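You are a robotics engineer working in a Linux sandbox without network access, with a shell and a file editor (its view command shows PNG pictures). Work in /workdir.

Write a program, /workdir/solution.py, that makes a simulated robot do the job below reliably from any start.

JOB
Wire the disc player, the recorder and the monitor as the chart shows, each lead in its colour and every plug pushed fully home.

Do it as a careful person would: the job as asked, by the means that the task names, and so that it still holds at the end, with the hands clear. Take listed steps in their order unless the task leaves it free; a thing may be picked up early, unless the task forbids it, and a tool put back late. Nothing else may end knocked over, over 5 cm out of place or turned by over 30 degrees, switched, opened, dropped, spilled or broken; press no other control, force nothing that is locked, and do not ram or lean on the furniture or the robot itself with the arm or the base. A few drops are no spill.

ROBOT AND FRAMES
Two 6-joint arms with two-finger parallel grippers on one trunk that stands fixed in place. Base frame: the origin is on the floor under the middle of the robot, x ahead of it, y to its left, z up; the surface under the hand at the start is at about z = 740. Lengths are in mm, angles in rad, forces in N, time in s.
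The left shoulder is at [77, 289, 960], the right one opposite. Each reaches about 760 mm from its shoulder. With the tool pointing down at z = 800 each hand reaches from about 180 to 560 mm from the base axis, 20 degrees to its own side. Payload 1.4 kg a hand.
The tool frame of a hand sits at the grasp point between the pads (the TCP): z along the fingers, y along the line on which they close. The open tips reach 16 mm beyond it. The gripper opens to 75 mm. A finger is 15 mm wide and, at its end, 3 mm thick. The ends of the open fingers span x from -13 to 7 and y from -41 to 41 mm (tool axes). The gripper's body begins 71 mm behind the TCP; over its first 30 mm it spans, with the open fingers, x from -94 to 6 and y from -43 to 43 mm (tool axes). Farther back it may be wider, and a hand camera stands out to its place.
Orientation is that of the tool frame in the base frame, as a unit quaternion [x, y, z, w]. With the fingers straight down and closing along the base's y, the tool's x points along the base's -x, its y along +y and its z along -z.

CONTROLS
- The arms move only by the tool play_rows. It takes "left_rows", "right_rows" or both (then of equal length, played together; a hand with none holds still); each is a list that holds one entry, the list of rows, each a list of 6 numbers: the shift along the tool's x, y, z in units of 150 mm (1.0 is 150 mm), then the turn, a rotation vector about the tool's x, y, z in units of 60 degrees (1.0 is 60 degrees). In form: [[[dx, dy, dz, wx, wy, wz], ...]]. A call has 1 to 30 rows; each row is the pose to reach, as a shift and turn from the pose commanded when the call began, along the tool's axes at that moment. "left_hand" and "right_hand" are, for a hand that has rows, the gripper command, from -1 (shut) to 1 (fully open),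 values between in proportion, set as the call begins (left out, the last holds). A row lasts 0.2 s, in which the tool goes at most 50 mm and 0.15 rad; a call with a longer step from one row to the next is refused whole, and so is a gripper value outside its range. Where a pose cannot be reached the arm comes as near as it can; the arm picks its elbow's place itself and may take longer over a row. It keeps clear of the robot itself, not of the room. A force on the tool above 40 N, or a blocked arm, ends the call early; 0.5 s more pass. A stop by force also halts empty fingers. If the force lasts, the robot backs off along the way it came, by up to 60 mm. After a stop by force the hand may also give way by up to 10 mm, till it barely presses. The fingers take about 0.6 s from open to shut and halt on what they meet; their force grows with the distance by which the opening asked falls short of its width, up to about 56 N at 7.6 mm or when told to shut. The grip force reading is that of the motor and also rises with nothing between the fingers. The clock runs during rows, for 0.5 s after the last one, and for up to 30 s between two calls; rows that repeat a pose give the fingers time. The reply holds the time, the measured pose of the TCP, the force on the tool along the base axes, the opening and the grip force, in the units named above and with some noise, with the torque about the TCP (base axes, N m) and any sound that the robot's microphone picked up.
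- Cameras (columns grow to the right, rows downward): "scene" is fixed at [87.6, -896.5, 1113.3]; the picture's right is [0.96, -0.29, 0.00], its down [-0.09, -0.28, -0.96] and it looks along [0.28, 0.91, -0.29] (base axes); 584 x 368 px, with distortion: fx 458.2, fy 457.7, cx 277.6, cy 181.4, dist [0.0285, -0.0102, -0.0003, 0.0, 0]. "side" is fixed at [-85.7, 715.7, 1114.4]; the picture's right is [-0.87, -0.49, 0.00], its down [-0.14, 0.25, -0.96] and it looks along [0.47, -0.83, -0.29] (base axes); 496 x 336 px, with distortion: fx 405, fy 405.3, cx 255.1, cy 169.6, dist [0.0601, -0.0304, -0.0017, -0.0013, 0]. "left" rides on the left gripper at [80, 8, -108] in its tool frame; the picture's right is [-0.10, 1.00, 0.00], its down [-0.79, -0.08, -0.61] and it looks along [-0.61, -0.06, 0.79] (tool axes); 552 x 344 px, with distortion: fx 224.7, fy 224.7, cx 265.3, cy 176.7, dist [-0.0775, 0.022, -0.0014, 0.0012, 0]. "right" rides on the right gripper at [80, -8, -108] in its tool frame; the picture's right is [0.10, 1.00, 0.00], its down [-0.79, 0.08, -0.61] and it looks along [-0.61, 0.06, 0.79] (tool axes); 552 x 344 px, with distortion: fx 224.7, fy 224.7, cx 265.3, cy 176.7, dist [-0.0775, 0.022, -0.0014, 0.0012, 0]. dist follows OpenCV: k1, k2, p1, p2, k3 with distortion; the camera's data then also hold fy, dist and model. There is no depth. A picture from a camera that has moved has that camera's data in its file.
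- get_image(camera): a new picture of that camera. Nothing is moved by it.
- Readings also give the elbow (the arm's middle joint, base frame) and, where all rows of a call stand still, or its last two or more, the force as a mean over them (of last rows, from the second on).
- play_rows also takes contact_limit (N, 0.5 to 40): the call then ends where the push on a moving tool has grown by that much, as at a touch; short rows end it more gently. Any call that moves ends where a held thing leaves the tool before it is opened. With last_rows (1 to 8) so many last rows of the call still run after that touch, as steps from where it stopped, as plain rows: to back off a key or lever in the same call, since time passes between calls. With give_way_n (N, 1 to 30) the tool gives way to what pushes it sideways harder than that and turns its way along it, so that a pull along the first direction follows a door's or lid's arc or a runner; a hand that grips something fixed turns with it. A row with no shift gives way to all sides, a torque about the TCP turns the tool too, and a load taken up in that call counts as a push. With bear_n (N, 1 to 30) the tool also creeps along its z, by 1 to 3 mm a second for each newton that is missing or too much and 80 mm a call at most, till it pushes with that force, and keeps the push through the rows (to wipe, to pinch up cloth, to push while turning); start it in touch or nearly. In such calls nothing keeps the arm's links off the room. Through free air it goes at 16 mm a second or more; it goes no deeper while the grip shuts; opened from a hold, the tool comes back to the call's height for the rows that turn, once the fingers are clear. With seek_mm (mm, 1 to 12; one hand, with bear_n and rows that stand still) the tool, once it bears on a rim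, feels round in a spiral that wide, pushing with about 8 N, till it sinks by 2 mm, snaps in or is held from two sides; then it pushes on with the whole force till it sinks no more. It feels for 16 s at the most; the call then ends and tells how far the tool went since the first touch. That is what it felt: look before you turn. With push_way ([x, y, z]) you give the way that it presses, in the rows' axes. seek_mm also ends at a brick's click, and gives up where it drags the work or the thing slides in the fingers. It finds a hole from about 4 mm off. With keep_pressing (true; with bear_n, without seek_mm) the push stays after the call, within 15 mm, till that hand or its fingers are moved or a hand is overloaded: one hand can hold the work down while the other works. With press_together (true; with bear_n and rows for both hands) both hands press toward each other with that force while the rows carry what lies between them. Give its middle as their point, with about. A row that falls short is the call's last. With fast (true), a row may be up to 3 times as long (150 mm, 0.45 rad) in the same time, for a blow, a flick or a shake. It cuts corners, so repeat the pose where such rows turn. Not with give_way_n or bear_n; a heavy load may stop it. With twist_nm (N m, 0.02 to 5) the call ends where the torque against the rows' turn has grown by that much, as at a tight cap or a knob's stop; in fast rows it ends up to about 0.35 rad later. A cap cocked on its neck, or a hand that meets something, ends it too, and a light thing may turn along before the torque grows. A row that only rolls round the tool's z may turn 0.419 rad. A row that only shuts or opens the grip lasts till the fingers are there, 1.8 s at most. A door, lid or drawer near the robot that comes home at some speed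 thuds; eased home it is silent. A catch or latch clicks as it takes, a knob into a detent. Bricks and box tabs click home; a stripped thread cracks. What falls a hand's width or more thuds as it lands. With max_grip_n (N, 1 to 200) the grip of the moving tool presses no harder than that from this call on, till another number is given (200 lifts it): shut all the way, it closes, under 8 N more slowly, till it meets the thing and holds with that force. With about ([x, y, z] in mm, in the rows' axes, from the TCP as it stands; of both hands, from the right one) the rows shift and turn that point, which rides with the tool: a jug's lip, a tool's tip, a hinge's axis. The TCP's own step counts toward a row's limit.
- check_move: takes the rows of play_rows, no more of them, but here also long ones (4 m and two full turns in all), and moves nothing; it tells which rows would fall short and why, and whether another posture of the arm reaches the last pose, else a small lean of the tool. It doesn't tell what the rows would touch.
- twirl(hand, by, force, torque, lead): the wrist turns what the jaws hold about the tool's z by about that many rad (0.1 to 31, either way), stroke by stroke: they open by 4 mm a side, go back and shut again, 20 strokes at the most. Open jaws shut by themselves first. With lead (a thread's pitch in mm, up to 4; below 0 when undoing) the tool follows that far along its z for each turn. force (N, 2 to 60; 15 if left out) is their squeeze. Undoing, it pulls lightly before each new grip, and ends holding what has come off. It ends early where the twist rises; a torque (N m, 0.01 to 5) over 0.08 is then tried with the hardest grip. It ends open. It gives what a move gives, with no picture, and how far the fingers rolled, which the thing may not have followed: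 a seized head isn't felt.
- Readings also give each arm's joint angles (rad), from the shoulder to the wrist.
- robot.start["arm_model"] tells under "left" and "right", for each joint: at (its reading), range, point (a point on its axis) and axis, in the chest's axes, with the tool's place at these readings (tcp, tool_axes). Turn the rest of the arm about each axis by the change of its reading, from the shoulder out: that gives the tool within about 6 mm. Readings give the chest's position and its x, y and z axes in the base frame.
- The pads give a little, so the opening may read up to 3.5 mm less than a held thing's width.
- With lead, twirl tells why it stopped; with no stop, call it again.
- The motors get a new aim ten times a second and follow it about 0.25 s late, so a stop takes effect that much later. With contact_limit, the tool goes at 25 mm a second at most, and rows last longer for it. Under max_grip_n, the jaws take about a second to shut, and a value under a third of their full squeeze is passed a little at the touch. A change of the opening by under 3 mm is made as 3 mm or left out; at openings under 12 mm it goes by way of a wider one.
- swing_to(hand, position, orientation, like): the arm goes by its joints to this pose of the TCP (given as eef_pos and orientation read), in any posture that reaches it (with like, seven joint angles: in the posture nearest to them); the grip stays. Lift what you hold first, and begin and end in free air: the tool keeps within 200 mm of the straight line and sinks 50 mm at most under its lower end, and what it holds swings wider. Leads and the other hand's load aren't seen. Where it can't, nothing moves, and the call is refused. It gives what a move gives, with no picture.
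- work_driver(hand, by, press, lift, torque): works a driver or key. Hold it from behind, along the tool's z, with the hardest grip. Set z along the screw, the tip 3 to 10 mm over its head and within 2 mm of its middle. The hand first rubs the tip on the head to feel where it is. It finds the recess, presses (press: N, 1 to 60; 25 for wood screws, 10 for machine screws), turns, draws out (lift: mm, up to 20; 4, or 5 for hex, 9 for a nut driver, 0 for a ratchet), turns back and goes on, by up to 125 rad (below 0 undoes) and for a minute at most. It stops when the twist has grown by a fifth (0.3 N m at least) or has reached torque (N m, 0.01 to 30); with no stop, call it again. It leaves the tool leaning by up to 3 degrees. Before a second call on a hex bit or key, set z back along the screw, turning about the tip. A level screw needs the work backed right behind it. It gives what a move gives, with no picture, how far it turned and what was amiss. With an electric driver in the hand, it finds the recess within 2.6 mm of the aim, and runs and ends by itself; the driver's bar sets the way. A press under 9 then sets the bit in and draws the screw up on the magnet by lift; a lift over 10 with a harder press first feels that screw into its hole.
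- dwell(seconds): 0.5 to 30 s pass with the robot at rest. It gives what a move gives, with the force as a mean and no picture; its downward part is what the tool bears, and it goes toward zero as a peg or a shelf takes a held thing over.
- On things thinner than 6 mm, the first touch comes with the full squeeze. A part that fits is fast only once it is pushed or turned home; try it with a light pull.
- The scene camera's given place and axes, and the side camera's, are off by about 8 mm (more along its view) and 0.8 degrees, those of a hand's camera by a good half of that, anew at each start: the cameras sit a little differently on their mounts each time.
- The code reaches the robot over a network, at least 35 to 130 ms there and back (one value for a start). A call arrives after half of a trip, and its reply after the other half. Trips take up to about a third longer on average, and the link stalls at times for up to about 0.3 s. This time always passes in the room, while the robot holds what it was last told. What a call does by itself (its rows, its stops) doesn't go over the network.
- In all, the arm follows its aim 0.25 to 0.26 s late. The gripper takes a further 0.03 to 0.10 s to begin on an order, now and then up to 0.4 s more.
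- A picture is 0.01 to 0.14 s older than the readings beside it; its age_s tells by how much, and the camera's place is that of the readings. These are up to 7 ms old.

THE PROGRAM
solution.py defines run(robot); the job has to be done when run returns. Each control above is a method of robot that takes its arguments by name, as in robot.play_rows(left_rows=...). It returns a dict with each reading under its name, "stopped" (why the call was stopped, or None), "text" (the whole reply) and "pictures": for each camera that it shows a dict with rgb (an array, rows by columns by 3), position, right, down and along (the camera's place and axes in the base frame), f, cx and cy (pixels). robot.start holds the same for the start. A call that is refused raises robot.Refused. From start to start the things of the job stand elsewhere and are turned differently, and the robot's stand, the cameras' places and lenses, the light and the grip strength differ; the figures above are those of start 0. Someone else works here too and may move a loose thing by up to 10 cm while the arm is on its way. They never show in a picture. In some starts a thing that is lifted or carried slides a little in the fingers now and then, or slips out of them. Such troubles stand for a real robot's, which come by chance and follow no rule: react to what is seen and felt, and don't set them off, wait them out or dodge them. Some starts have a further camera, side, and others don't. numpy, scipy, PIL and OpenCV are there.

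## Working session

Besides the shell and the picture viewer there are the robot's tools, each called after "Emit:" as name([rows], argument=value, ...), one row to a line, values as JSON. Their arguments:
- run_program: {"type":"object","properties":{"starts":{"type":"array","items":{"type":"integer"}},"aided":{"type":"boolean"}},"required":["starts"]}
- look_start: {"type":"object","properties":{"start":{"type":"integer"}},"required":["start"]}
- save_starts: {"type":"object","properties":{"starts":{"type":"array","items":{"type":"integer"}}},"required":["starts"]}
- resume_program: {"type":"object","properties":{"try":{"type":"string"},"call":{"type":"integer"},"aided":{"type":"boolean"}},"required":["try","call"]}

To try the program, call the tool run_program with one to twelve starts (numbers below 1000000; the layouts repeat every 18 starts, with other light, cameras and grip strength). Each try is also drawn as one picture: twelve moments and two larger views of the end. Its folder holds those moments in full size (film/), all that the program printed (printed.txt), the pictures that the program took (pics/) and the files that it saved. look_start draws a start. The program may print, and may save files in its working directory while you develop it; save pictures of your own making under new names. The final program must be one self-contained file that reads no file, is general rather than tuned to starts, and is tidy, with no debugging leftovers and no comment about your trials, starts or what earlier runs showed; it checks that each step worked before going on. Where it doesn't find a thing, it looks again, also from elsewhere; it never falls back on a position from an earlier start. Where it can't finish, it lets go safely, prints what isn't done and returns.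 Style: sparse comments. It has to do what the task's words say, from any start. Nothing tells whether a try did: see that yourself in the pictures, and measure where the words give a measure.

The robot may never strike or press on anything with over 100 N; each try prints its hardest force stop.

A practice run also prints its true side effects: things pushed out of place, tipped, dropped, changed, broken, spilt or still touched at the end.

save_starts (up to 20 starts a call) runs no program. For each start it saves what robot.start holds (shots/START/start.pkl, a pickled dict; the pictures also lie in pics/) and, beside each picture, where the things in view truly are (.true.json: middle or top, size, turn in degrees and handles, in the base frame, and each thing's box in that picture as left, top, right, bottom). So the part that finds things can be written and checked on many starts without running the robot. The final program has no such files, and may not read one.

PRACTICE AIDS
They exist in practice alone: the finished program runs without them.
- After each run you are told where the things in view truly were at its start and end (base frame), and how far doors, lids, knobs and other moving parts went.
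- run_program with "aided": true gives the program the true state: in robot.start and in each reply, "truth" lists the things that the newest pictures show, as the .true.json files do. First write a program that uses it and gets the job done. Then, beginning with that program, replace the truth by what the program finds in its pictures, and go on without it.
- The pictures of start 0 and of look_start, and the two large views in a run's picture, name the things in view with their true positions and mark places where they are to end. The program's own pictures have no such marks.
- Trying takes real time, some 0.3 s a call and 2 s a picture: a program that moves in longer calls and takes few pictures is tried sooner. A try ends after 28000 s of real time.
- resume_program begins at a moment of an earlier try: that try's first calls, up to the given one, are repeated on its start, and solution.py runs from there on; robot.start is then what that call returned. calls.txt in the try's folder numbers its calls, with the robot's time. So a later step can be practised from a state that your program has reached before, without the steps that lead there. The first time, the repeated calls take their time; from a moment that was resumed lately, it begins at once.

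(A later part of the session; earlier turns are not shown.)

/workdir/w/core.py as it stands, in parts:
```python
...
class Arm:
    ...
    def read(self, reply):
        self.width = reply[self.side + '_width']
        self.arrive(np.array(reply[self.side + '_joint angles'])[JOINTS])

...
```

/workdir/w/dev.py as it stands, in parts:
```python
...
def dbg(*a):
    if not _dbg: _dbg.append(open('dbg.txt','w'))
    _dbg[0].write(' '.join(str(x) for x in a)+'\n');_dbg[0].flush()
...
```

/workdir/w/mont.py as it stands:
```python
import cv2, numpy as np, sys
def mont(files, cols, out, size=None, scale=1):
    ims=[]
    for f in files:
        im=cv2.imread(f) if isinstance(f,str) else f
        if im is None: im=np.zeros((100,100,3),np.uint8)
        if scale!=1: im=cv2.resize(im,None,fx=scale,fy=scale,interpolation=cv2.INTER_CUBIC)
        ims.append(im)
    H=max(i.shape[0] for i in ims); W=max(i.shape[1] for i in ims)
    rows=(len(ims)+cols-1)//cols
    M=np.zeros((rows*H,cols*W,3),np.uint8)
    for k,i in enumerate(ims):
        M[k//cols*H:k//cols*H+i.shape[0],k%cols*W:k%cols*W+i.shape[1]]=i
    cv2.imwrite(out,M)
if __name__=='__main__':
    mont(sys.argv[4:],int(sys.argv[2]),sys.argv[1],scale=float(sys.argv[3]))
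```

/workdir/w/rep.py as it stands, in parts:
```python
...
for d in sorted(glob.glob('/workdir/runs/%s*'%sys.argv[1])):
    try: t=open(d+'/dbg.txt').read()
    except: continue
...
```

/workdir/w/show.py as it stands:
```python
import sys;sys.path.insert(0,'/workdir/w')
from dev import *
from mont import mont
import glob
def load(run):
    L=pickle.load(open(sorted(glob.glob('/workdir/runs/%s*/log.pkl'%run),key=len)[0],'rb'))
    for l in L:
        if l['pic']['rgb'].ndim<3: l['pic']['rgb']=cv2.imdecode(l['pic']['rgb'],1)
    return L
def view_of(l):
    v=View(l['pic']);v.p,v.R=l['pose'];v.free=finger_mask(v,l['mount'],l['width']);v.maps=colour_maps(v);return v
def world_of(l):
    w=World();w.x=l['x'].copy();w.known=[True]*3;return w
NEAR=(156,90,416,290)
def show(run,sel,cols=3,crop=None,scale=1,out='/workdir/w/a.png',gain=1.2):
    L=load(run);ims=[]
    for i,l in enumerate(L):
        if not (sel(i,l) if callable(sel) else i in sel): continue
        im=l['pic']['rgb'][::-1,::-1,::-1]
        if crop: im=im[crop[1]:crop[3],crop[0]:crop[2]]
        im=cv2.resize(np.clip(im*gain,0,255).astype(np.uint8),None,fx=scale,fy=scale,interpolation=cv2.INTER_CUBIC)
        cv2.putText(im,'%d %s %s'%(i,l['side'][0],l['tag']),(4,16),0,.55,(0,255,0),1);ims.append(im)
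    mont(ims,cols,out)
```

View /workdir/w/a.png

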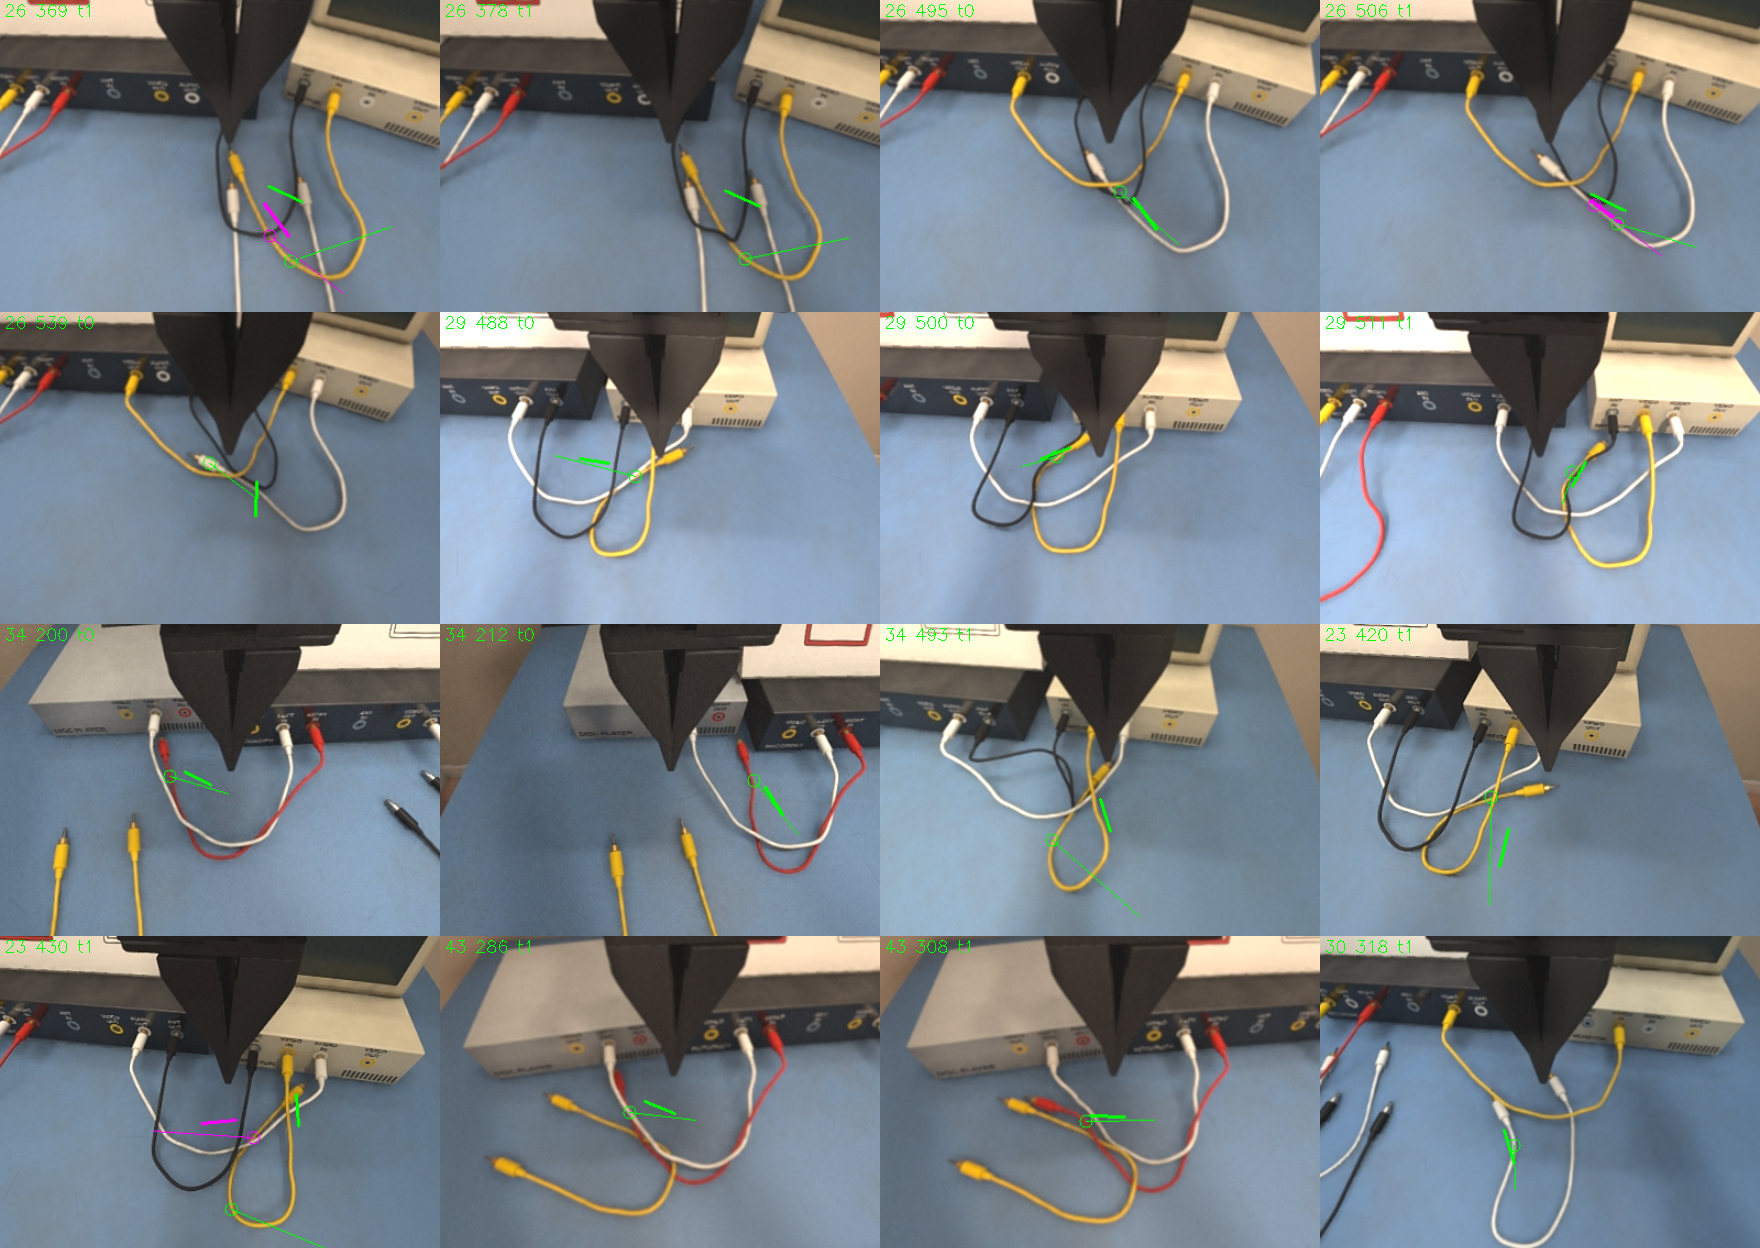

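```bash
cd /workdir/w && grep -h -B9 "did not get down" ../runs/05[012]*/dbg.txt | grep "next\|shift\|fouling\|move\|FAILED" | sed 's/  */ /g' | cut -c1-130; python3 - <<'E'
from show import *
import re
ims=[]
for d in sorted(glob.glob('/workdir/runs/05[012]*')):
    ks=[int(k) for k in re.findall(r'#(\d+)\] FAILED the fingers did not',open(d+'/dbg.txt').read())]
    if not ks: continue
    L=load(d.split('/')[-1])
    for k in ks:
        if L[k]['tag']!='locate': continue
        im=cv2.resize(L[k]['pic']['rgb'][::-1,::-1,::-1][110:280,190:400],None,fx=1.7,fy=1.7);cv2.putText(im,'%s %d'%(d[-2:],k),(4,16),0,.55,(0,255,0),1);ims.append(im)
mont(ims,4,'a.png')
E
```

```text
[355 #74] next connect <red 429 123 8° w2.09> False left [ 0. 28.] ((0, 'RIGHT OUT'),)
[357 #75] shift [-12.1 26.5 0. ]
[359 #75] move left [425.4 124.4 774.1] err [-2.3 7.7 -0.9]
[361 #76] fouling 14
[362 #76] move left [424.6 122.1 755.3] err [-2.7 18.7 11.7]
[362 #76] FAILED the fingers did not get down beside a red lead
[590 #125] next connect <red 422 103 -48° w2.09> False left [ 0. 28.] ((0, 'RIGHT OUT'),)
[592 #126] shift [-9.8 -4.5 -0. ]
[596 #127] fouling 42
[597 #127] move left [423.3 109.6 755.9] err [-13.1 -7.9 13.4]
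[597 #127] FAILED the fingers did not get down beside a red lead
[604 #129] next connect <red 426 109 -45° w2.09> False left [ 0. 28.] ((0, 'RIGHT OUT'),)
[606 #130] shift [-9.7 -4.7 -0. ]
[610 #131] fouling 46
[611 #131] move left [426.3 111.2 755.9] err [-12.1 -8.1 13.3]
[611 #131] FAILED the fingers did not get down beside a red lead
[155 #38] next connect <red 468 128 -17° w2.67> False left [ 0. 28.] ((1, 'RIGHT IN'),)
[157 #39] shift [0. 0. 0.]
[160 #40] fouling 3
[161 #40] move left [462.9 130.2 754.9] err [ 2. -2.4 7.3]
[161 #40] FAILED the fingers did not get down beside a red lead
[267 #60] FAILED a red lead was missed
[272 #61] next connect <red 470 191 -26° w1.71> False left [ 0. 28.] ((0, 'RIGHT OUT'),)
[274 #62] shift [0. 0. 0.]
[277 #63] fouling 0
[278 #63] move left [471.4 187.5 754.8] err [ 2.3 1.4 11.3]
[278 #63] FAILED the fingers did not get down beside a red lead
[410 #94] next connect <yellow 446 -365 -70° w1.12> False right [ 0. 28.] ((1, 'VIDEO OUT'),)
[412 #95] shift [ -8.3 -11.8 0. ]
[416 #96] fouling 0
[417 #96] move right [ 449.7 -364.6 755. ] err [-5.5 -0.7 11.8]
[417 #96] FAILED the fingers did not get down beside a yellow lead
[167 #40] next connect <yellow 473 318 0° w1.39> False left [ 0. 28.] ((1, 'VIDEO IN'),)
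[169 #41] shift [-8. 12. 0.]
[173 #42] fouling 0
[174 #42] move left [472.6 313.5 755.1] err [-7.5 16. 13.6]
[174 #42] FAILED the fingers did not get down beside a yellow lead
[355 #82] FAILED a yellow plug had moved
[360 #83] next connect <yellow 473 -136 24° w2.33> False right [ 0. 28.] ((1, 'VIDEO OUT'),)
[362 #84] shift [0. 0. 0.]
[365 #85] fouling 0
[366 #85] move right [ 469.7 -136.1 755.5] err [ 6.5 -1.4 7.2]
[366 #85] FAILED the fingers did not get down beside a yellow lead
[430 #94] next connect <yellow 507 -394 5° w0.96> False right [ 0. 28.] ((1, 'VIDEO OUT'),)
[432 #95] shift [ -9.2 -10.7 -0. ]
[434 #95] move right [ 504.6 -394.1 773.2] err [-5.3 -5.1 -1. ]
[436 #96] fouling 0
[437 #96] move right [ 505.1 -392.9 754.8] err [ -3.8 -18. 11.7]
[437 #96] FAILED the fingers did not get down beside a yellow lead
[449 #93] next connect <yellow 464 -314 -30° w1.99> False right [ 0. 28.] ((1, 'VIDEO OUT'),)
[451 #94] shift [0.2 4.5 0. ]
[455 #95] fouling 1
[456 #95] move right [ 462.3 -313.3 754.8] err [6.9 3.2 9.2]
[456 #95] FAILED the fingers did not get down beside a yellow lead
```

View /workdir/w/a.png

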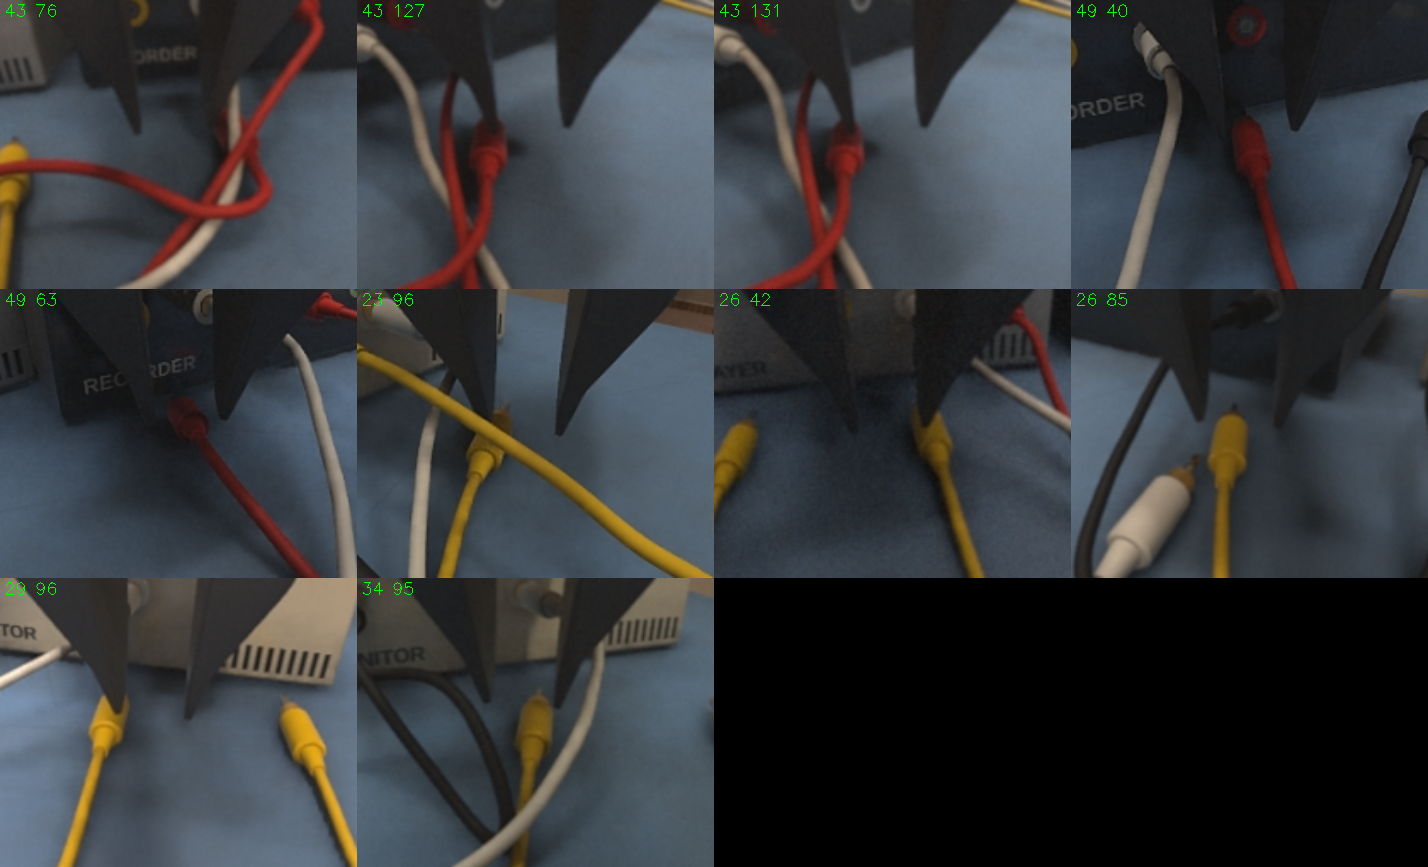

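```bash
cd /workdir/w; wc -l core.py plugs.py job.py dev.py; cat core.py
```

```text
  607 core.py
  319 plugs.py
  718 job.py
   77 dev.py
 1721 total
import itertools

import cv2
import numpy as np
from scipy.optimize import least_squares
from scipy.spatial.transform import Rotation

UP = np.array([0., 0., 1.])
JOINTS = [0, 1, 3, 4, 5, 6]


# ---------------------------------------------------------------- geometry

def turn(w):
    return cv2.Rodrigues(np.asarray(w, float))[0]


def turn_of(R):
    return Rotation.from_matrix(R).as_rotvec()


def unit(v):
    return v / np.linalg.norm(v, axis=-1, keepdims=True)


def ahead(yaw):
    return np.array([np.cos(yaw), np.sin(yaw), 0.])


def tool_axes(yaw, pitch):
    """Fingers down, swung by pitch toward the heading yaw."""
    return turn([0, 0, yaw]) @ turn([0, -pitch, 0]) @ np.diag([-1., 1., -1.])


class View:
    """A picture with its lens, the camera's pose and the mask of what the fingers leave free."""

    def __init__(self, pic):
        self.rgb = pic['rgb'].astype(np.float32)
        self.f = np.array([pic['f'], pic.get('fy', pic['f'])])
        self.c = np.array([pic['cx'], pic['cy']])
        self.dist = np.array(pic.get('dist', np.zeros(5)), float)
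        self.p = np.array(pic['position'], float)
        self.R = Rotation.from_matrix(np.array([pic['right'], pic['down'], pic['along']]).T).as_matrix()
        self.free = np.ones(self.rgb.shape[:2], np.float32)

    def pixels(self, X, pose=None):
        p, R = pose or (self.p, self.R)
        X = (X - p) @ R
        depth = np.maximum(X[..., 2], .4 * np.hypot(X[..., 0], X[..., 1]) + 1e-6)
        x, y = X[..., 0] / depth, X[..., 1] / depth
        k1, k2, p1, p2, k3 = self.dist
        r2 = x * x + y * y
        d = 1 + r2 * (k1 + r2 * (k2 + r2 * k3))
        return np.stack([x * d + 2 * p1 * x * y + p2 * (r2 + 2 * x * x),
                         y * d + 2 * p2 * x * y + p1 * (r2 + 2 * y * y)], -1) * self.f + self.c

    def sample(self, X, image=None):
        at = self.pixels(X).astype(np.float32)
        return (cv2.remap(self.rgb if image is None else image, at, None, cv2.INTER_LINEAR),
                cv2.remap(self.free, at, None, cv2.INTER_LINEAR))


# ---------------------------------------------------------------- the front panels

INK = {'yellow': (205, 165, 35), 'white': (205, 205, 205), 'red': (185, 40, 35), 'black': (115, 130, 142)}
WORD_WIDTH = {'VIDEO': 24.5, 'AUDIO': 25.5, 'LEFT': 19.5, 'RIGHT': 24.5, 'ANT': 16.3, 'IN': 7.6, 'OUT': 16.5}
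SOCKET_HEIGHT = 45.
DOTS = 2.


class Panel:
    """A drawing of a front panel: u runs right and v up from its first socket, in mm."""

    def __init__(self, name, face, ink, span, title, vent, sockets):
        self.name, self.span, self.sockets = name, span, sockets
        self.corner = np.array([span[0] - 10, 50])
        s = 8
        image = np.empty((100 * s, (span[1] - span[0] + 20) * s, 3), np.float32)
        image[:] = face

        def at(u, v):
            return int((u - self.corner[0]) * s), int((self.corner[1] - v) * s)

        def write(text, u, v, width, height):
            m = np.zeros((160, 110 * len(text)), np.uint8)
            x = w = 0
            for word in text.split():
                cv2.putText(m, word, (x + w + 18, 120), cv2.FONT_HERSHEY_SIMPLEX, 4, 255, 17)
                x, y, w, h = cv2.boundingRect(m)
            m = cv2.resize(m[y:y + h, x:x + w], (int(width * s), int(height * s)), interpolation=cv2.INTER_AREA)
            x, y = at(u - width / 2, v + height / 2)
            part = image[y:y + m.shape[0], x:x + m.shape[1]]
            part += m[..., None] / 255 * (ink - part)

        self.marks = []
        for label, (u, colour) in sockets.items():
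            hole = 3.1 if colour == 'black' else 2.1
            for r, shade in ((9, INK[colour]), (5, face), (hole + .8, (100, 102, 105)), (hole, (25, 25, 28))):
                cv2.circle(image, at(u, 0), int(r * s), shade, -1)
            for word, v in zip(label.split(), (22.5, 13.9)):
                write(word, u, v, WORD_WIDTH[word], 5.6)
            self.marks += [(u, 0, 11, 10.5), (u, 18, 14, 8)]
        u, v, width, height = title
        write(name, u, v, width, height)
        self.marks += [(u + k * width / 4, v, width / 4 + 2, 6) for k in (-1, 1)]
        if vent:
            for u in vent[0] + 6 * np.arange(12) - 33:
                cv2.rectangle(image, at(u - 1.2, vent[1] + 7), at(u + 1.2, vent[1] - 7), (30, 30, 30), -1)
            self.marks += [(vent[0] + k * 27, vent[1], 13, 9) for k in (-1, 1)]
        self.image = cv2.resize(image, None, fx=DOTS / s, fy=DOTS / s, interpolation=cv2.INTER_AREA)

    def cut(self, mark, blur):
        """The drawing around a mark, and the (u, v) of its first pixel."""
        u, v, a, b = mark
        x, y = int((u - a - self.corner[0]) * DOTS), int((self.corner[1] - v - b) * DOTS)
        part = self.image[y - 6:y + int(2 * b * DOTS) + 6, x - 6:x + int(2 * a * DOTS) + 6]
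        part = cv2.GaussianBlur(part, (0, 0), blur[0] * DOTS, sigmaY=blur[1] * DOTS)[6:-6, 6:-6]
        return part, self.corner + np.array([x + .5, -y - .5]) / DOTS


PANELS = [
    Panel('DISC PLAYER', (130, 134, 140), (35, 35, 38), (-120, 114), (-78.9, -28.3, 76, 8.2), (73.7, -28.7),
          {'VIDEO OUT': (0, 'yellow'), 'LEFT OUT': (40, 'white'), 'RIGHT OUT': (80, 'red')}),
    Panel('RECORDER', (32, 38, 48), (190, 190, 190), (-33, 333), (4.4, -26.6, 55, 7.4), None,
          {'VIDEO IN': (0, 'yellow'), 'LEFT IN': (40, 'white'), 'RIGHT IN': (80, 'red'), 'ANT IN': (145, 'black'),
           'VIDEO OUT': (210, 'yellow'), 'AUDIO OUT': (250, 'white'), 'ANT OUT': (295, 'black')}),
    Panel('MONITOR', (175, 165, 140), (40, 38, 35), (-24, 191), (5.7, -28.6, 48, 7.4), (154, -28.7),
          {'ANT IN': (0, 'black'), 'VIDEO IN': (42, 'yellow'), 'AUDIO IN': (82, 'white'), 'VIDEO OUT': (140, 'yellow')}),
]


def on_panel(place, u, v):
    x, y, yaw, z = place
    u, v = np.broadcast_arrays(u, v)
    return np.stack([x + u * np.sin(yaw), y - u * np.cos(yaw), z + v], -1)


def likeness(image, free, pattern, least=.55):
    """Normalised colour correlation over the free pixels only."""
    def corr(a, b):
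        return cv2.matchTemplate(np.ascontiguousarray(a), np.ascontiguousarray(b), cv2.TM_CCORR)

    one = np.ones(pattern.shape[:2], np.float32)
    n = np.maximum(corr(free, one), 1e-3)
    image, pattern = image - image.mean((0, 1)), pattern - pattern.mean((0, 1))
    seen = image * free[..., None]
    both, a, b = corr(seen, pattern), corr((seen * image).sum(2), one), corr(free, (pattern ** 2).sum(2))
    for k in range(3):
        sa, sb = corr(seen[..., k], one), corr(free, pattern[..., k])
        both, a, b = both - sa * sb / n, a - sa * sa / n, b - sb * sb / n
    return np.where(n > least * one.size, both / np.sqrt(np.maximum(a, n) * np.maximum(b, n)), -1)


def match_marks(view, d, place, margin):
    """Rings and print of panel d, found near where place puts them: (d, u, v, pixel, score)."""
    found, m = [], int(margin * DOTS)
    for mark in PANELS[d].marks:
        u, v = mark[:2]
        px = view.pixels(on_panel(place, u + np.array([0, 1, 0]), v + np.array([0, 0, 1])))
        scale = np.linalg.norm(px[1:] - px[0], axis=1)
        if scale.min() < .3 or (px[0] < 0).any() or (px[0] > view.free.shape[::-1]).any():
            continue
        pattern, first = PANELS[d].cut(mark, .7 / scale)
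        h, w = pattern.shape[:2]
        image, free = view.sample(on_panel(place, *np.meshgrid(first[0] + np.arange(-m, w + m) / DOTS,
                                                               first[1] - np.arange(-m, h + m) / DOTS)))
        if free.mean() < .2:
            continue
        score = likeness(image, free, pattern)
        j, i = np.unravel_index(score.argmax(), score.shape)
        if not (0 < min(i, j) and max(i, j) < 2 * m) or score[j, i] < .7 or score[j - 1:j + 2, i - 1:i + 2].min() < 0:
            continue
        di, dj = ((a - c) / 2 / min(a - 2 * b + c, -1e-9) for a, b, c in (score[j, i - 1:i + 2], score[j - 1:j + 2, i]))
        pixel = view.pixels(on_panel(place, u + (i + di - m) / DOTS, v - (j + dj - m) / DOTS))
        found.append((d, u, v, pixel, score[j, i]))
    return found


def socket_candidates(view, d, z):
    """The best-looking spots for each socket of panel d anywhere in the picture: (score, u, point)."""
    U, V = np.meshgrid(np.arange(-450., 450), np.arange(90., -90, -1))
    best = {}
    for x in (465, 510, 560, 615):
        k = (x - view.p[0]) / (520 - view.p[0])
        place = (x, view.p[1], 0, view.p[2] + (z - view.p[2]) * k)
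        image, free = view.sample(on_panel(place, U, V))
        for u, _ in PANELS[d].sockets.values():
            pattern = cv2.resize(PANELS[d].cut((u, 7.5, 14, 18.5), (1, 1.2))[0], None, fx=1 / DOTS, fy=1 / DOTS)
            score = cv2.matchTemplate(image, pattern, cv2.TM_CCOEFF_NORMED)
            score *= cv2.erode(free, np.ones((15, 15)))[26:26 + score.shape[0], 14:14 + score.shape[1]]
            for _ in range(2):
                j, i = np.unravel_index(score.argmax(), score.shape)
                best.setdefault(u, []).append((score[j, i], u, on_panel(place, U[j, i] + 13.5, V[j, i] - 25.5)))
                score[max(j - 12, 0):j + 12, max(i - 12, 0):i + 12] = 0
    out = []
    for spots in best.values():
        kept = []
        for spot in sorted(spots, key=lambda s: -s[0]):
            if spot[0] > .55 and all(np.linalg.norm(view.pixels(spot[2]) - view.pixels(k[2])) > 6 for k in kept):
                kept.append(spot)
        out += kept[:2]
    return out


# ---------------------------------------------------------------- the fingers in the hand's picture

# Tool frame, y counted from the pad's face: the outer edge on the camera's side, and the pad's far edge.
FINGER_BACK = np.array([(9, 2.55, 8.8), (9, 6.7, -14.2), (9, 12.2, -27.2), (9, 18.5, -42.2), (9, 22.3, -52.2),
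                        (9, 22.6, -59.2)])
FINGER_FRONT = np.array([(-9.5, 0, 7.8), (-17.7, 0, -2.2), (-29.7, .5, -17.2), (-43.4, 1.5, -32.2)])
FINGER_TIP = np.array([9, 1, 12.4])


def finger_points(points, side, width):
    return (points + [0, width / 2, 0]) * [1, side, 1]


def fit_mount(views, mount):
    """The camera's true pose on the hand, from the outline of the fingers in (view, opening) pairs."""
    def pose(x):
        return mount[0] + x[:3], mount[1] @ turn(x[3:] / 100)

    outlines = []
    for view, width in views:
        spots = []
        for side in (-1, 1):
            for line, out in ((FINGER_BACK, side), (FINGER_FRONT, -side))[:1 + (width > 50)]:
                line = finger_points(line, side, width)
                spots += [(a + (b - a) * t, b - a, (0, out, 0)) for a, b in zip(line, line[1:])
                          for t in (.1, .3, .5, .7, .9)]
            spots += [(finger_points(FINGER_TIP, side, width), (0, 1, 0), (0, 0, 1))] * 4
        outlines.append((view, cv2.GaussianBlur(view.rgb, (0, 0), .7).max(2), *map(np.array, zip(*spots))))
    x = np.zeros(6)
    for reach in (20, 14, 9, 6, 4, 3, 2):
        edges = []
        for view, grey, X, along, out in outlines:
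            p = view.pixels(X, pose(x))
            normal = unit(view.pixels(X + unit(along), pose(x)) - p)[:, ::-1] * [1, -1]
            normal *= np.sign(((view.pixels(X + out, pose(x)) - p) * normal).sum(1))[:, None]
            s = np.arange(-reach - 1, reach + 1.01, .25)
            line = cv2.remap(grey, (p[:, None] + normal[:, None] * s[:, None]).astype(np.float32), None, cv2.INTER_LINEAR)
            rise, inside = line[:, 8:] - line[:, :-8], line[:, :-8]
            k = (rise / (inside + 5) / (1 + np.maximum(inside - 60, 0) / 10)).argmax(1)
            rise = rise * (abs(np.arange(rise.shape[1]) - k[:, None]) < 8)
            top = np.maximum(rise - .7 * rise.max(1, keepdims=True), 0) + 1e-9
            edges.append((view, X, normal, p + normal * (top @ s[4:-4] / top.sum(1))[:, None],
                          np.clip(rise.max(1) / 25, 0, 1)))

        def misfit(x):
            r = np.concatenate([((v.pixels(X, pose(x)) - e) * n).sum(1) * w for v, X, n, e, w in edges])
            c = .25 * reach
            return np.r_[np.sign(r) * c * np.sqrt(np.log1p((r / c) ** 2)) / .5, x / [4, 4, 4, .5, .5, .5]]

        fit = least_squares(misfit, x, method='lm', diff_step=None)
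        x = fit.x
    weight = np.concatenate([e[4] for e in edges])
    return pose(x), np.average(abs(fit.fun[:-6]) < 1.2 * weight, weights=weight)


def finger_mask(view, mount, width):
    mask = np.zeros(view.free.shape, np.uint8)

    def fill(points):
        cv2.fillConvexPoly(mask, cv2.convexHull(np.round(view.pixels(points, mount)).astype(np.int32)), 1)

    back = np.vstack([FINGER_TIP, FINGER_BACK, (9, 23, -72)])
    front = np.array([(0, 0, 12.4), (-9, 0, 8.8), (-27, 0, -14.2), (-39, 0, -27.2), (-52, 0, -42.2), (-65, 0, -52.2),
                      (-80, 0, -59.2), (-90, 0, -72)])
    for side in (-1, 1):
        for k in range(len(back) - 1):
            fill(finger_points(np.vstack([back[k:k + 2], back[k:k + 2] * [1, 0, 1], front[k:k + 2]]), side, width))
    fill(np.array([(x, y, z) for x in (9, -90) for y in (-50, 50) for z in (-62, -105)]))
    return 1 - cv2.dilate(mask, np.ones((3, 3))).astype(np.float32)


# ---------------------------------------------------------------- one arm

STIFFNESS = np.array([80., 80, 80, 10, 10, 10])  # N m a radian
BENDING = np.array([.0022, .0008, .0005, .005, .005, .005])  # radians a N m that the readings don't show
HAND = np.array([(x, y, z) for x in (-94, 6) for y in (-43, 43) for z in (-71, -101)]
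                + [(x, y, -108) for x in (60, 100) for y in (-35, 35)] + [(9, -35, -45), (9, 35, -45)])
STAND = np.array([180, 440, 890])  # the corner of the robot's own stand


class Arm:
    """Kinematics and joint-level control of one arm through the rows of play_rows."""

    def __init__(self, robot, side):
        self.robot, self.side, self.sign = robot, side, 1 if side == 'left' else -1
        start, model = robot.start, robot.start['arm_model'][side]
        chest, axes = np.array(start['chest position']), np.array(start['chest axes']).T
        self.zero, self.limits = np.array(model['at'])[JOINTS], np.array(model['range'])[JOINTS]
        self.points = np.array(model['point'])[JOINTS] @ axes.T + chest
        self.axes = unit(np.array(model['axis'])[JOINTS] @ axes.T)
        self.home = axes @ model['tcp'] + chest, Rotation.from_matrix(axes @ np.array(model['tool_axes']).T).as_matrix()
        self.q, self.play = self.zero.copy(), np.zeros(6)
        self.order = self.q.copy()
        self.lag = np.array([[[-1., -1, -1, -1, -1, -1], [1, 1, 1, 1, 1, 1]],
                             [[-1, -1.2, -1.6, -1, -.7, -1], [1, 1, 1, 1, 1, 1]]])  # fast and slow, each way
        self.mounts, self.mount, self.other = [], None, None
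        self.snapped = False
        self.read(start)

    def chain(self, q):
        """The tool's pose, and each joint's point and axis."""
        R, t, points, axes = np.eye(3), np.zeros(3), [], []
        for point, axis, angle in zip(self.points, self.axes, q - self.zero):
            points.append(R @ point + t)
            axes.append(R @ axis)
            R = R @ turn(axis * angle)
            t = points[-1] - R @ point
        return R @ self.home[0] + t, R @ self.home[1], np.array(points), np.array(axes)

    def jacobian(self, q, point=np.zeros(3)):
        p, R, points, axes = self.chain(q)
        return np.vstack([np.cross(axes, p + R @ point - points).T, axes.T])

    def solve(self, p, R, q, model=None):
        """The joint angles that come nearest to the pose, with the elbow kept bent."""
        low, high = np.minimum(self.limits[:, 0] + [0, 0, .35, 0, 0, 0], q), self.limits[:, 1]
        for _ in range(15):
            p1, R1 = (model or self.chain)(q)[:2]
            J = self.jacobian(q) * np.repeat([1, 200], 3)[:, None]
            error = np.r_[p - p1, 200 * turn_of(R @ R1.T)]
            step = np.linalg.solve(J.T @ J + np.eye(6), J.T @ error)
            J = J * np.where(step < 0, q > low, q < high)
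            step = np.linalg.solve(J.T @ J + np.eye(6), J.T @ error)
            q = np.clip(q + step * min(1, .4 / (abs(step).max() + 1e-12)), low, high)
            if abs(step).max() < 1e-4:
                break
        return q

    def weight(self, q):
        """The rough torque of gravity on each joint, N m."""
        p, R, points, axes = self.chain(q)
        masses = np.array([0, 1.4, 1., .45, .4, .75])
        centres = np.array([points[0], points[1:3].mean(0), points[2:4].mean(0), points[4], points[5],
                            p + R @ [-35, 0, -90]])
        return np.array([axes[j] @ np.cross(masses[j:] @ (centres[j:] - points[j]), -9.81e-3 * UP) for j in range(6)])

    def slack(self, q):
        """How far an order must lead each joint to overcome its friction."""
        return np.array([.007, .002, .002, .013, .013, .012]) + np.array([0, .0019, .0026, .004, 0, 0]) * abs(self.weight(q))

    def told_mount(self, view, p, R):
        """The camera's pose on the hand as the robot believes it to be."""
        self.mounts.append(np.r_[(view.p - p) @ R, turn_of(R.T @ view.R)])
        mount = np.median(self.mounts, 0)
        return mount[:3], turn(mount[3:])

    def read(self, reply):
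        self.width = reply[self.side + '_width']
        self.arrive(np.array(reply[self.side + '_joint angles'])[JOINTS])

    def arrive(self, q):
        self.play = np.clip(self.play + (q - self.q) / .0035, -1, 1)
        self.q = q

    def send(self, orders, opening=None):
        """Play joint orders as rows; steps that are too long are split."""
        path = [self.order]
        for q in np.clip(orders, *(self.limits + [.01, -.01]).T):
            (p0, R0), (p1, R1) = self.chain(path[-1])[:2], self.chain(q)[:2]
            n = int(max(np.linalg.norm(p1 - p0) / 44, np.linalg.norm(turn_of(R0.T @ R1)) / .13)) + 1
            path += list(np.linspace(path[-1], q, n + 1)[1:])
        options = {} if opening is None else {self.side + '_hand': float(np.clip(opening / 37.55 - 1, -1, 1))}
        for k in range(1, len(path), 30):
            p0, R0 = self.chain(self.order)[:2]
            rows = [np.r_[(p - p0) @ R0 / 150, turn_of(R0.T @ R) * 3 / np.pi].tolist()
                    for p, R, _, _ in map(self.chain, path[k:k + 30])]
            reply = self.robot.play_rows(**{self.side + '_rows': [rows]}, **options)
            self.read(reply)
            self.snapped |= 'snap' in reply['text']
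            self.order = path[k:k + 30][-1]
            if reply['stopped']:
                self.other.read(reply)
                self.order, self.other.order = self.q, self.other.q
                return False
            if 'out of reach' in reply['text']:
                self.read(self.robot.play_rows(**{self.side + '_rows': [[[0] * 6] * 3]}))
                self.order = self.q + self.lead(self.q, self.play)
                return False
        return True

    def strain(self):
        """How far the tool trails its order."""
        return np.linalg.norm(self.chain(self.order)[0] - self.chain(self.q)[0])

    def lead(self, q, way, slow=1):
        return np.where(way > 0, self.lag[slow, 1], self.lag[slow, 0]) * self.slack(q)

    def follow(self, path, slow, opening=None, rest=1, learn=True):
        """Go through joint positions, leading each joint by its friction, which is learnt in free air."""
        lead, way, last, orders = self.order - self.q, np.zeros(6), self.q, []
        for q in path:
            moves = abs(q - last) > 6e-4
            way[moves] = np.sign(q - last)[moves]
            last = np.where(moves, q, last)
            orders.append(q + np.where(way == 0, lead, self.lead(q, way, slow)))
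        done = self.send(orders + orders[-1:] * rest, opening)
        if done and learn:
            felt = (self.order - self.q) / self.slack(self.q)
            for k, s in enumerate((-1, 1)):
                self.lag[slow, k] += .6 * (way == s) * (s * np.clip(s * felt, -.5, 2.8) - self.lag[slow, k])
        return done

    def creep(self, path):
        """Short steps in which each joint keeps its present lead, unless it turns round."""
        way = path[-1] - self.q
        lead = np.where(way * self.play > 0, self.order - self.q, self.lead(self.q, way))
        self.send([np.where(abs(way) > 5e-4, q + lead, self.order) for q in path + path[-1:]])

    def reaches(self, p, R, model):
        """The margin, in rad, by which the arm can take this pose."""
        heading = np.arctan2(*(p - self.points[0])[1::-1]) * self.axes[0, 2]
        q = self.solve(p, R, self.solve(p, R, np.array([heading, .6, 1.2, .4, 1.57, 0])), model)
        told, axes = self.chain(q)[:2]
        if np.linalg.norm(model(q)[0] - p) > 1 or (abs(told + HAND @ axes.T) < STAND).all(1).any():
            return -1.
        return min((q - self.limits[:, 0] - [0, 0, .45, 0, 0, 0]).min(), (self.limits[:, 1] - q).min())


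# ---------------------------------------------------------------- where things truly are

class World:
    """A Kalman filter over the panels' places and the errors of both arms, fed by the hand cameras."""

    # offsets, play, sag, base tilt, mount, and what remains of the camera's pose
    ARM_SPREAD = np.r_[.025, .02, .025, .05, .05, .05, [.003] * 6, .001, .001, .002, .01, .01, .003, .012, .012,
                       [2.5] * 3, [.007] * 3, [.7] * 3, [.004] * 3]

    def __init__(self):
        self.x = np.r_[520, 280, 0, 520, 150, 0, 520, -230, 0, 740 + SOCKET_HEIGHT, np.zeros(64)]
        self.P = np.diag(np.r_[[60, 300, .2] * 3, 1.5, self.ARM_SPREAD, self.ARM_SPREAD] ** 2)
        self.known = [False] * 3
        self.seen_at = {}

    @property
    def table(self):
        return self.x[9] - SOCKET_HEIGHT

    def place(self, d, x=None):
        x = self.x if x is None else x
        return (*x[3 * d:3 * d + 3], x[9])

    def socket(self, d, label):
        return on_panel(self.place(d), PANELS[d].sockets[label][0], 0.), ahead(self.place(d)[2])

    def clearance(self, X):
        """How far points lie in front of the row of devices."""
        corners = np.array([on_panel(self.place(d), u, 0.) for d in range(3) for u in PANELS[d].span])
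        corners = corners[np.argsort(corners[:, 1])]
        beyond = np.maximum(np.maximum(corners[0, 1] - X[..., 1], X[..., 1] - corners[-1, 1]), 0)
        return np.interp(X[..., 1], corners[:, 1], corners[:, 0]) - X[..., 0] + beyond

    @staticmethod
    def part(arm):
        return slice(10, 42) if arm.side == 'left' else slice(42, 74)

    def calibrated(self, arm):
        return self.P.diagonal()[self.part(arm)][:6].max() < .03 ** 2

    def camera(self, arm, q, x=None, slopes=False):
        e = (self.x if x is None else x)[self.part(arm)]
        weight = arm.weight(q)
        p, R, points, axes = arm.chain(q + e[:6] + e[6:12] * arm.play + e[12:18] * weight)
        tilt, rest, base = turn([*e[18:20], 0]), turn(e[29:32]), arm.points[0]
        tcp = base + tilt @ (p - base) + e[26:29]
        R = rest @ tilt @ R
        p, Rc = tcp + R @ (arm.mount[0] + e[20:23]), R @ arm.mount[1] @ turn(e[23:26])
        if not slopes:
            return p, Rc

        def about(axes, point):
            return np.vstack([np.cross(axes, p - point).T, axes.T])

        joints, zero = about(axes, points), np.zeros((3, 3))
        return (p, Rc), np.hstack([joints, joints * arm.play, joints * weight, about(np.eye(3)[:2], base),
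                                   np.vstack([R, zero]), np.vstack([zero, Rc]), np.vstack([np.eye(3), zero]),
                                   about(np.eye(3), tcp)])

    def tool(self, arm, q=None):
        p, R = self.camera(arm, arm.q if q is None else q)
        R = R @ arm.mount[1].T
        return p - R @ arm.mount[0], R

    def age(self, arm, doubt=1.):
        """Forget the remainder of the last picture as the arm moves on."""
        moved = abs(arm.q - self.seen_at.get(arm.side, arm.q + 1)).max()
        self.seen_at[arm.side] = arm.q
        keep = .85 * np.exp(-moved / .15)
        k = np.arange(74)[self.part(arm)][26:]
        self.x[k] *= keep
        self.P[k] *= keep
        self.P[:, k] *= keep
        self.P[k, k] += (1 - keep ** 2) * (doubt * self.ARM_SPREAD[26:]) ** 2
        self.P[range(9), range(9)] += np.tile([.1, .1, .0004], 3) ** 2

    def update(self, arm, view, marks, guess=None, noise=.3):
        """The state and covariance that the marks lead to, and which marks agree with it."""
        x = self.x.copy() if guess is None else guess
        d, u, v, seen, score = map(np.array, zip(*marks))
        rows = np.arange(len(d))
        for soft in (30, 10, 4, 2, 1.2, 1):
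            pose, slopes = self.camera(arm, arm.q, x, True)
            yaw = x[3 * d + 2]
            X = on_panel((x[3 * d], x[3 * d + 1], yaw, x[9]), u, v)
            px = view.pixels(X, pose)
            G = np.stack([view.pixels(X + e * .01, pose) - px for e in np.eye(3)], -1) * 100
            H = np.zeros((len(d), 2, 74))
            H[rows, :, 3 * d], H[rows, :, 3 * d + 1], H[:, :, 9] = G[..., 0], G[..., 1], G[..., 2]
            H[rows, :, 3 * d + 2] = G[..., 0] * (u * np.cos(yaw))[:, None] + G[..., 1] * (u * np.sin(yaw))[:, None]
            H[:, :, self.part(arm)] = np.concatenate([-G, np.cross(G, (X - pose[0])[:, None])], -1) @ slopes
            miss = np.linalg.norm(seen - px, axis=1)
            spread = noise * np.where(v == 0, 1, 1.4) * (1 + 5 * np.maximum(.9 - score, 0))
            H = H.reshape(-1, 74)
            S = H @ self.P @ H.T + np.diag(np.repeat(spread ** 2 * (1 + (miss / soft) ** 2) ** 2, 2))
            gain = np.linalg.solve(S, H @ self.P).T
            x = self.x + gain @ ((seen - px).ravel() + H @ (x - self.x))
        P = self.P - gain @ H @ self.P
        return x, (P + P.T) / 2, miss < 1.3

    def track(self, arm, view, panels, x=None, margins=(6,)):
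        """Match the panels' marks and fit the state to them, without adopting it."""
        x, P, marks = self.x if x is None else x, self.P, []
        for margin in margins:
            view.p, view.R = self.camera(arm, arm.q, x)
            marks = [m for d in panels for m in match_marks(view, d, self.place(d, x), margin)]
            if len(marks) < 2:
                return self.x, self.P, []
            x, P, good = self.update(arm, view, marks, x.copy())
            marks = list(itertools.compress(marks, good))
        return x, P, marks

    def search(self, arm, view, d):
        """Look for panel d anywhere in the picture."""
        view.p, view.R = self.camera(arm, arm.q)
        pairs = []
        for a, b in itertools.combinations(socket_candidates(view, d, self.x[9]), 2):
            gap = (a[2] - view.p) / (a[2] - view.p)[0] - (b[2] - view.p) / (b[2] - view.p)[0]
            if a[1] != b[1] and abs(gap[2]) < .35 * abs(gap[1]) and 400 < view.p[0] + (b[1] - a[1]) / gap[1] < 700:
                pairs.append((a[0] + b[0], (b[1] - a[1]) / gap[1],
                              [(d, s[1], 0, view.pixels(s[2]), 1) for s in (a, b)], a))
        best = None
        for _, depth, marks, a in sorted(pairs, key=lambda p: -p[0])[:6]:
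            x = self.x.copy()
            spot = view.p + (a[2] - view.p) / (a[2] - view.p)[0] * depth
            x[3 * d:3 * d + 3] = spot[0], spot[1] + a[1], 0
            eye = view.p, view.R
            x = self.update(arm, view, marks, x, 1.)[0]
            x, P, marks = self.track(arm, view, [d], x, (10, 6, 3))
            view.p, view.R = eye
            worth = sum(m[4] > .8 for m in marks)
            if worth >= 6 and (best is None or worth > best[0]):
                best = worth, x, P
        if best:
            _, self.x, self.P = best
            self.known[d] = True
        return bool(best)

    def loosen(self, d, by):
        """Allow for device d having slid."""
        k = np.arange(3 * d, 3 * d + 3)
        self.P[k, k] += (by * np.array([1, .5, .003])) ** 2

    def missing(self, view, d):
        """Whether panel d should show in the picture, but does not."""
        X = on_panel(self.place(d), *np.array(PANELS[d].marks)[:, :2].T)
        due = (view.sample(X[None])[1][0] > .5) & (np.linalg.norm(X - view.p, axis=1) < 430)
        return due.sum() >= max(5 * sum(mark[0] == d for mark in view.marks), 6)

    def recover(self, arm, view, d):
        """Find panel d again after it has slid."""
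        def worth(fit):
            return sum(mark[4] - .65 for mark in fit[2])

        before, best = self.P.copy(), (None, None, [])
        self.loosen(d, 35)
        for shift in ((0, 0, 0), (15, -10, .08), (15, 10, -.08), (35, 0, 0), (-30, 0, 0), (0, 20, 0), (0, -20, 0), (60, 0, 0)):
            x = self.x.copy()
            x[3 * d:3 * d + 3] += shift
            best = max(best, self.track(arm, view, [d], x, (22, 8, 3)), key=worth)
        if worth(best) > .45 and len(best[2]) > 2:
            self.x, self.P, view.marks = best
        elif not self.search(arm, view, d):
            self.P = before
        view.p, view.R = self.camera(arm, arm.q)
        return self.P is not before

    def observe(self, arm, view, doubt=1., search=False):
        """Take in a hand picture; afterwards the view has its true pose and the marks that were seen."""
        self.age(arm, doubt)
        view.marks = []
        panels = [d for d in range(3) if self.known[d]]
        if search and not self.calibrated(arm):
            for d in (1, 0, 2):
                self.search(arm, view, d)
        else:
            x, P, marks = self.track(arm, view, panels, margins=(12, 4) if search or doubt > 1 else (5,))
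            if len(marks) >= 2:
                self.x, self.P = x, P
            for d in range(3):
                if search and not self.known[d]:
                    self.search(arm, view, d)
            view.marks = marks
        view.p, view.R = self.camera(arm, arm.q)
```

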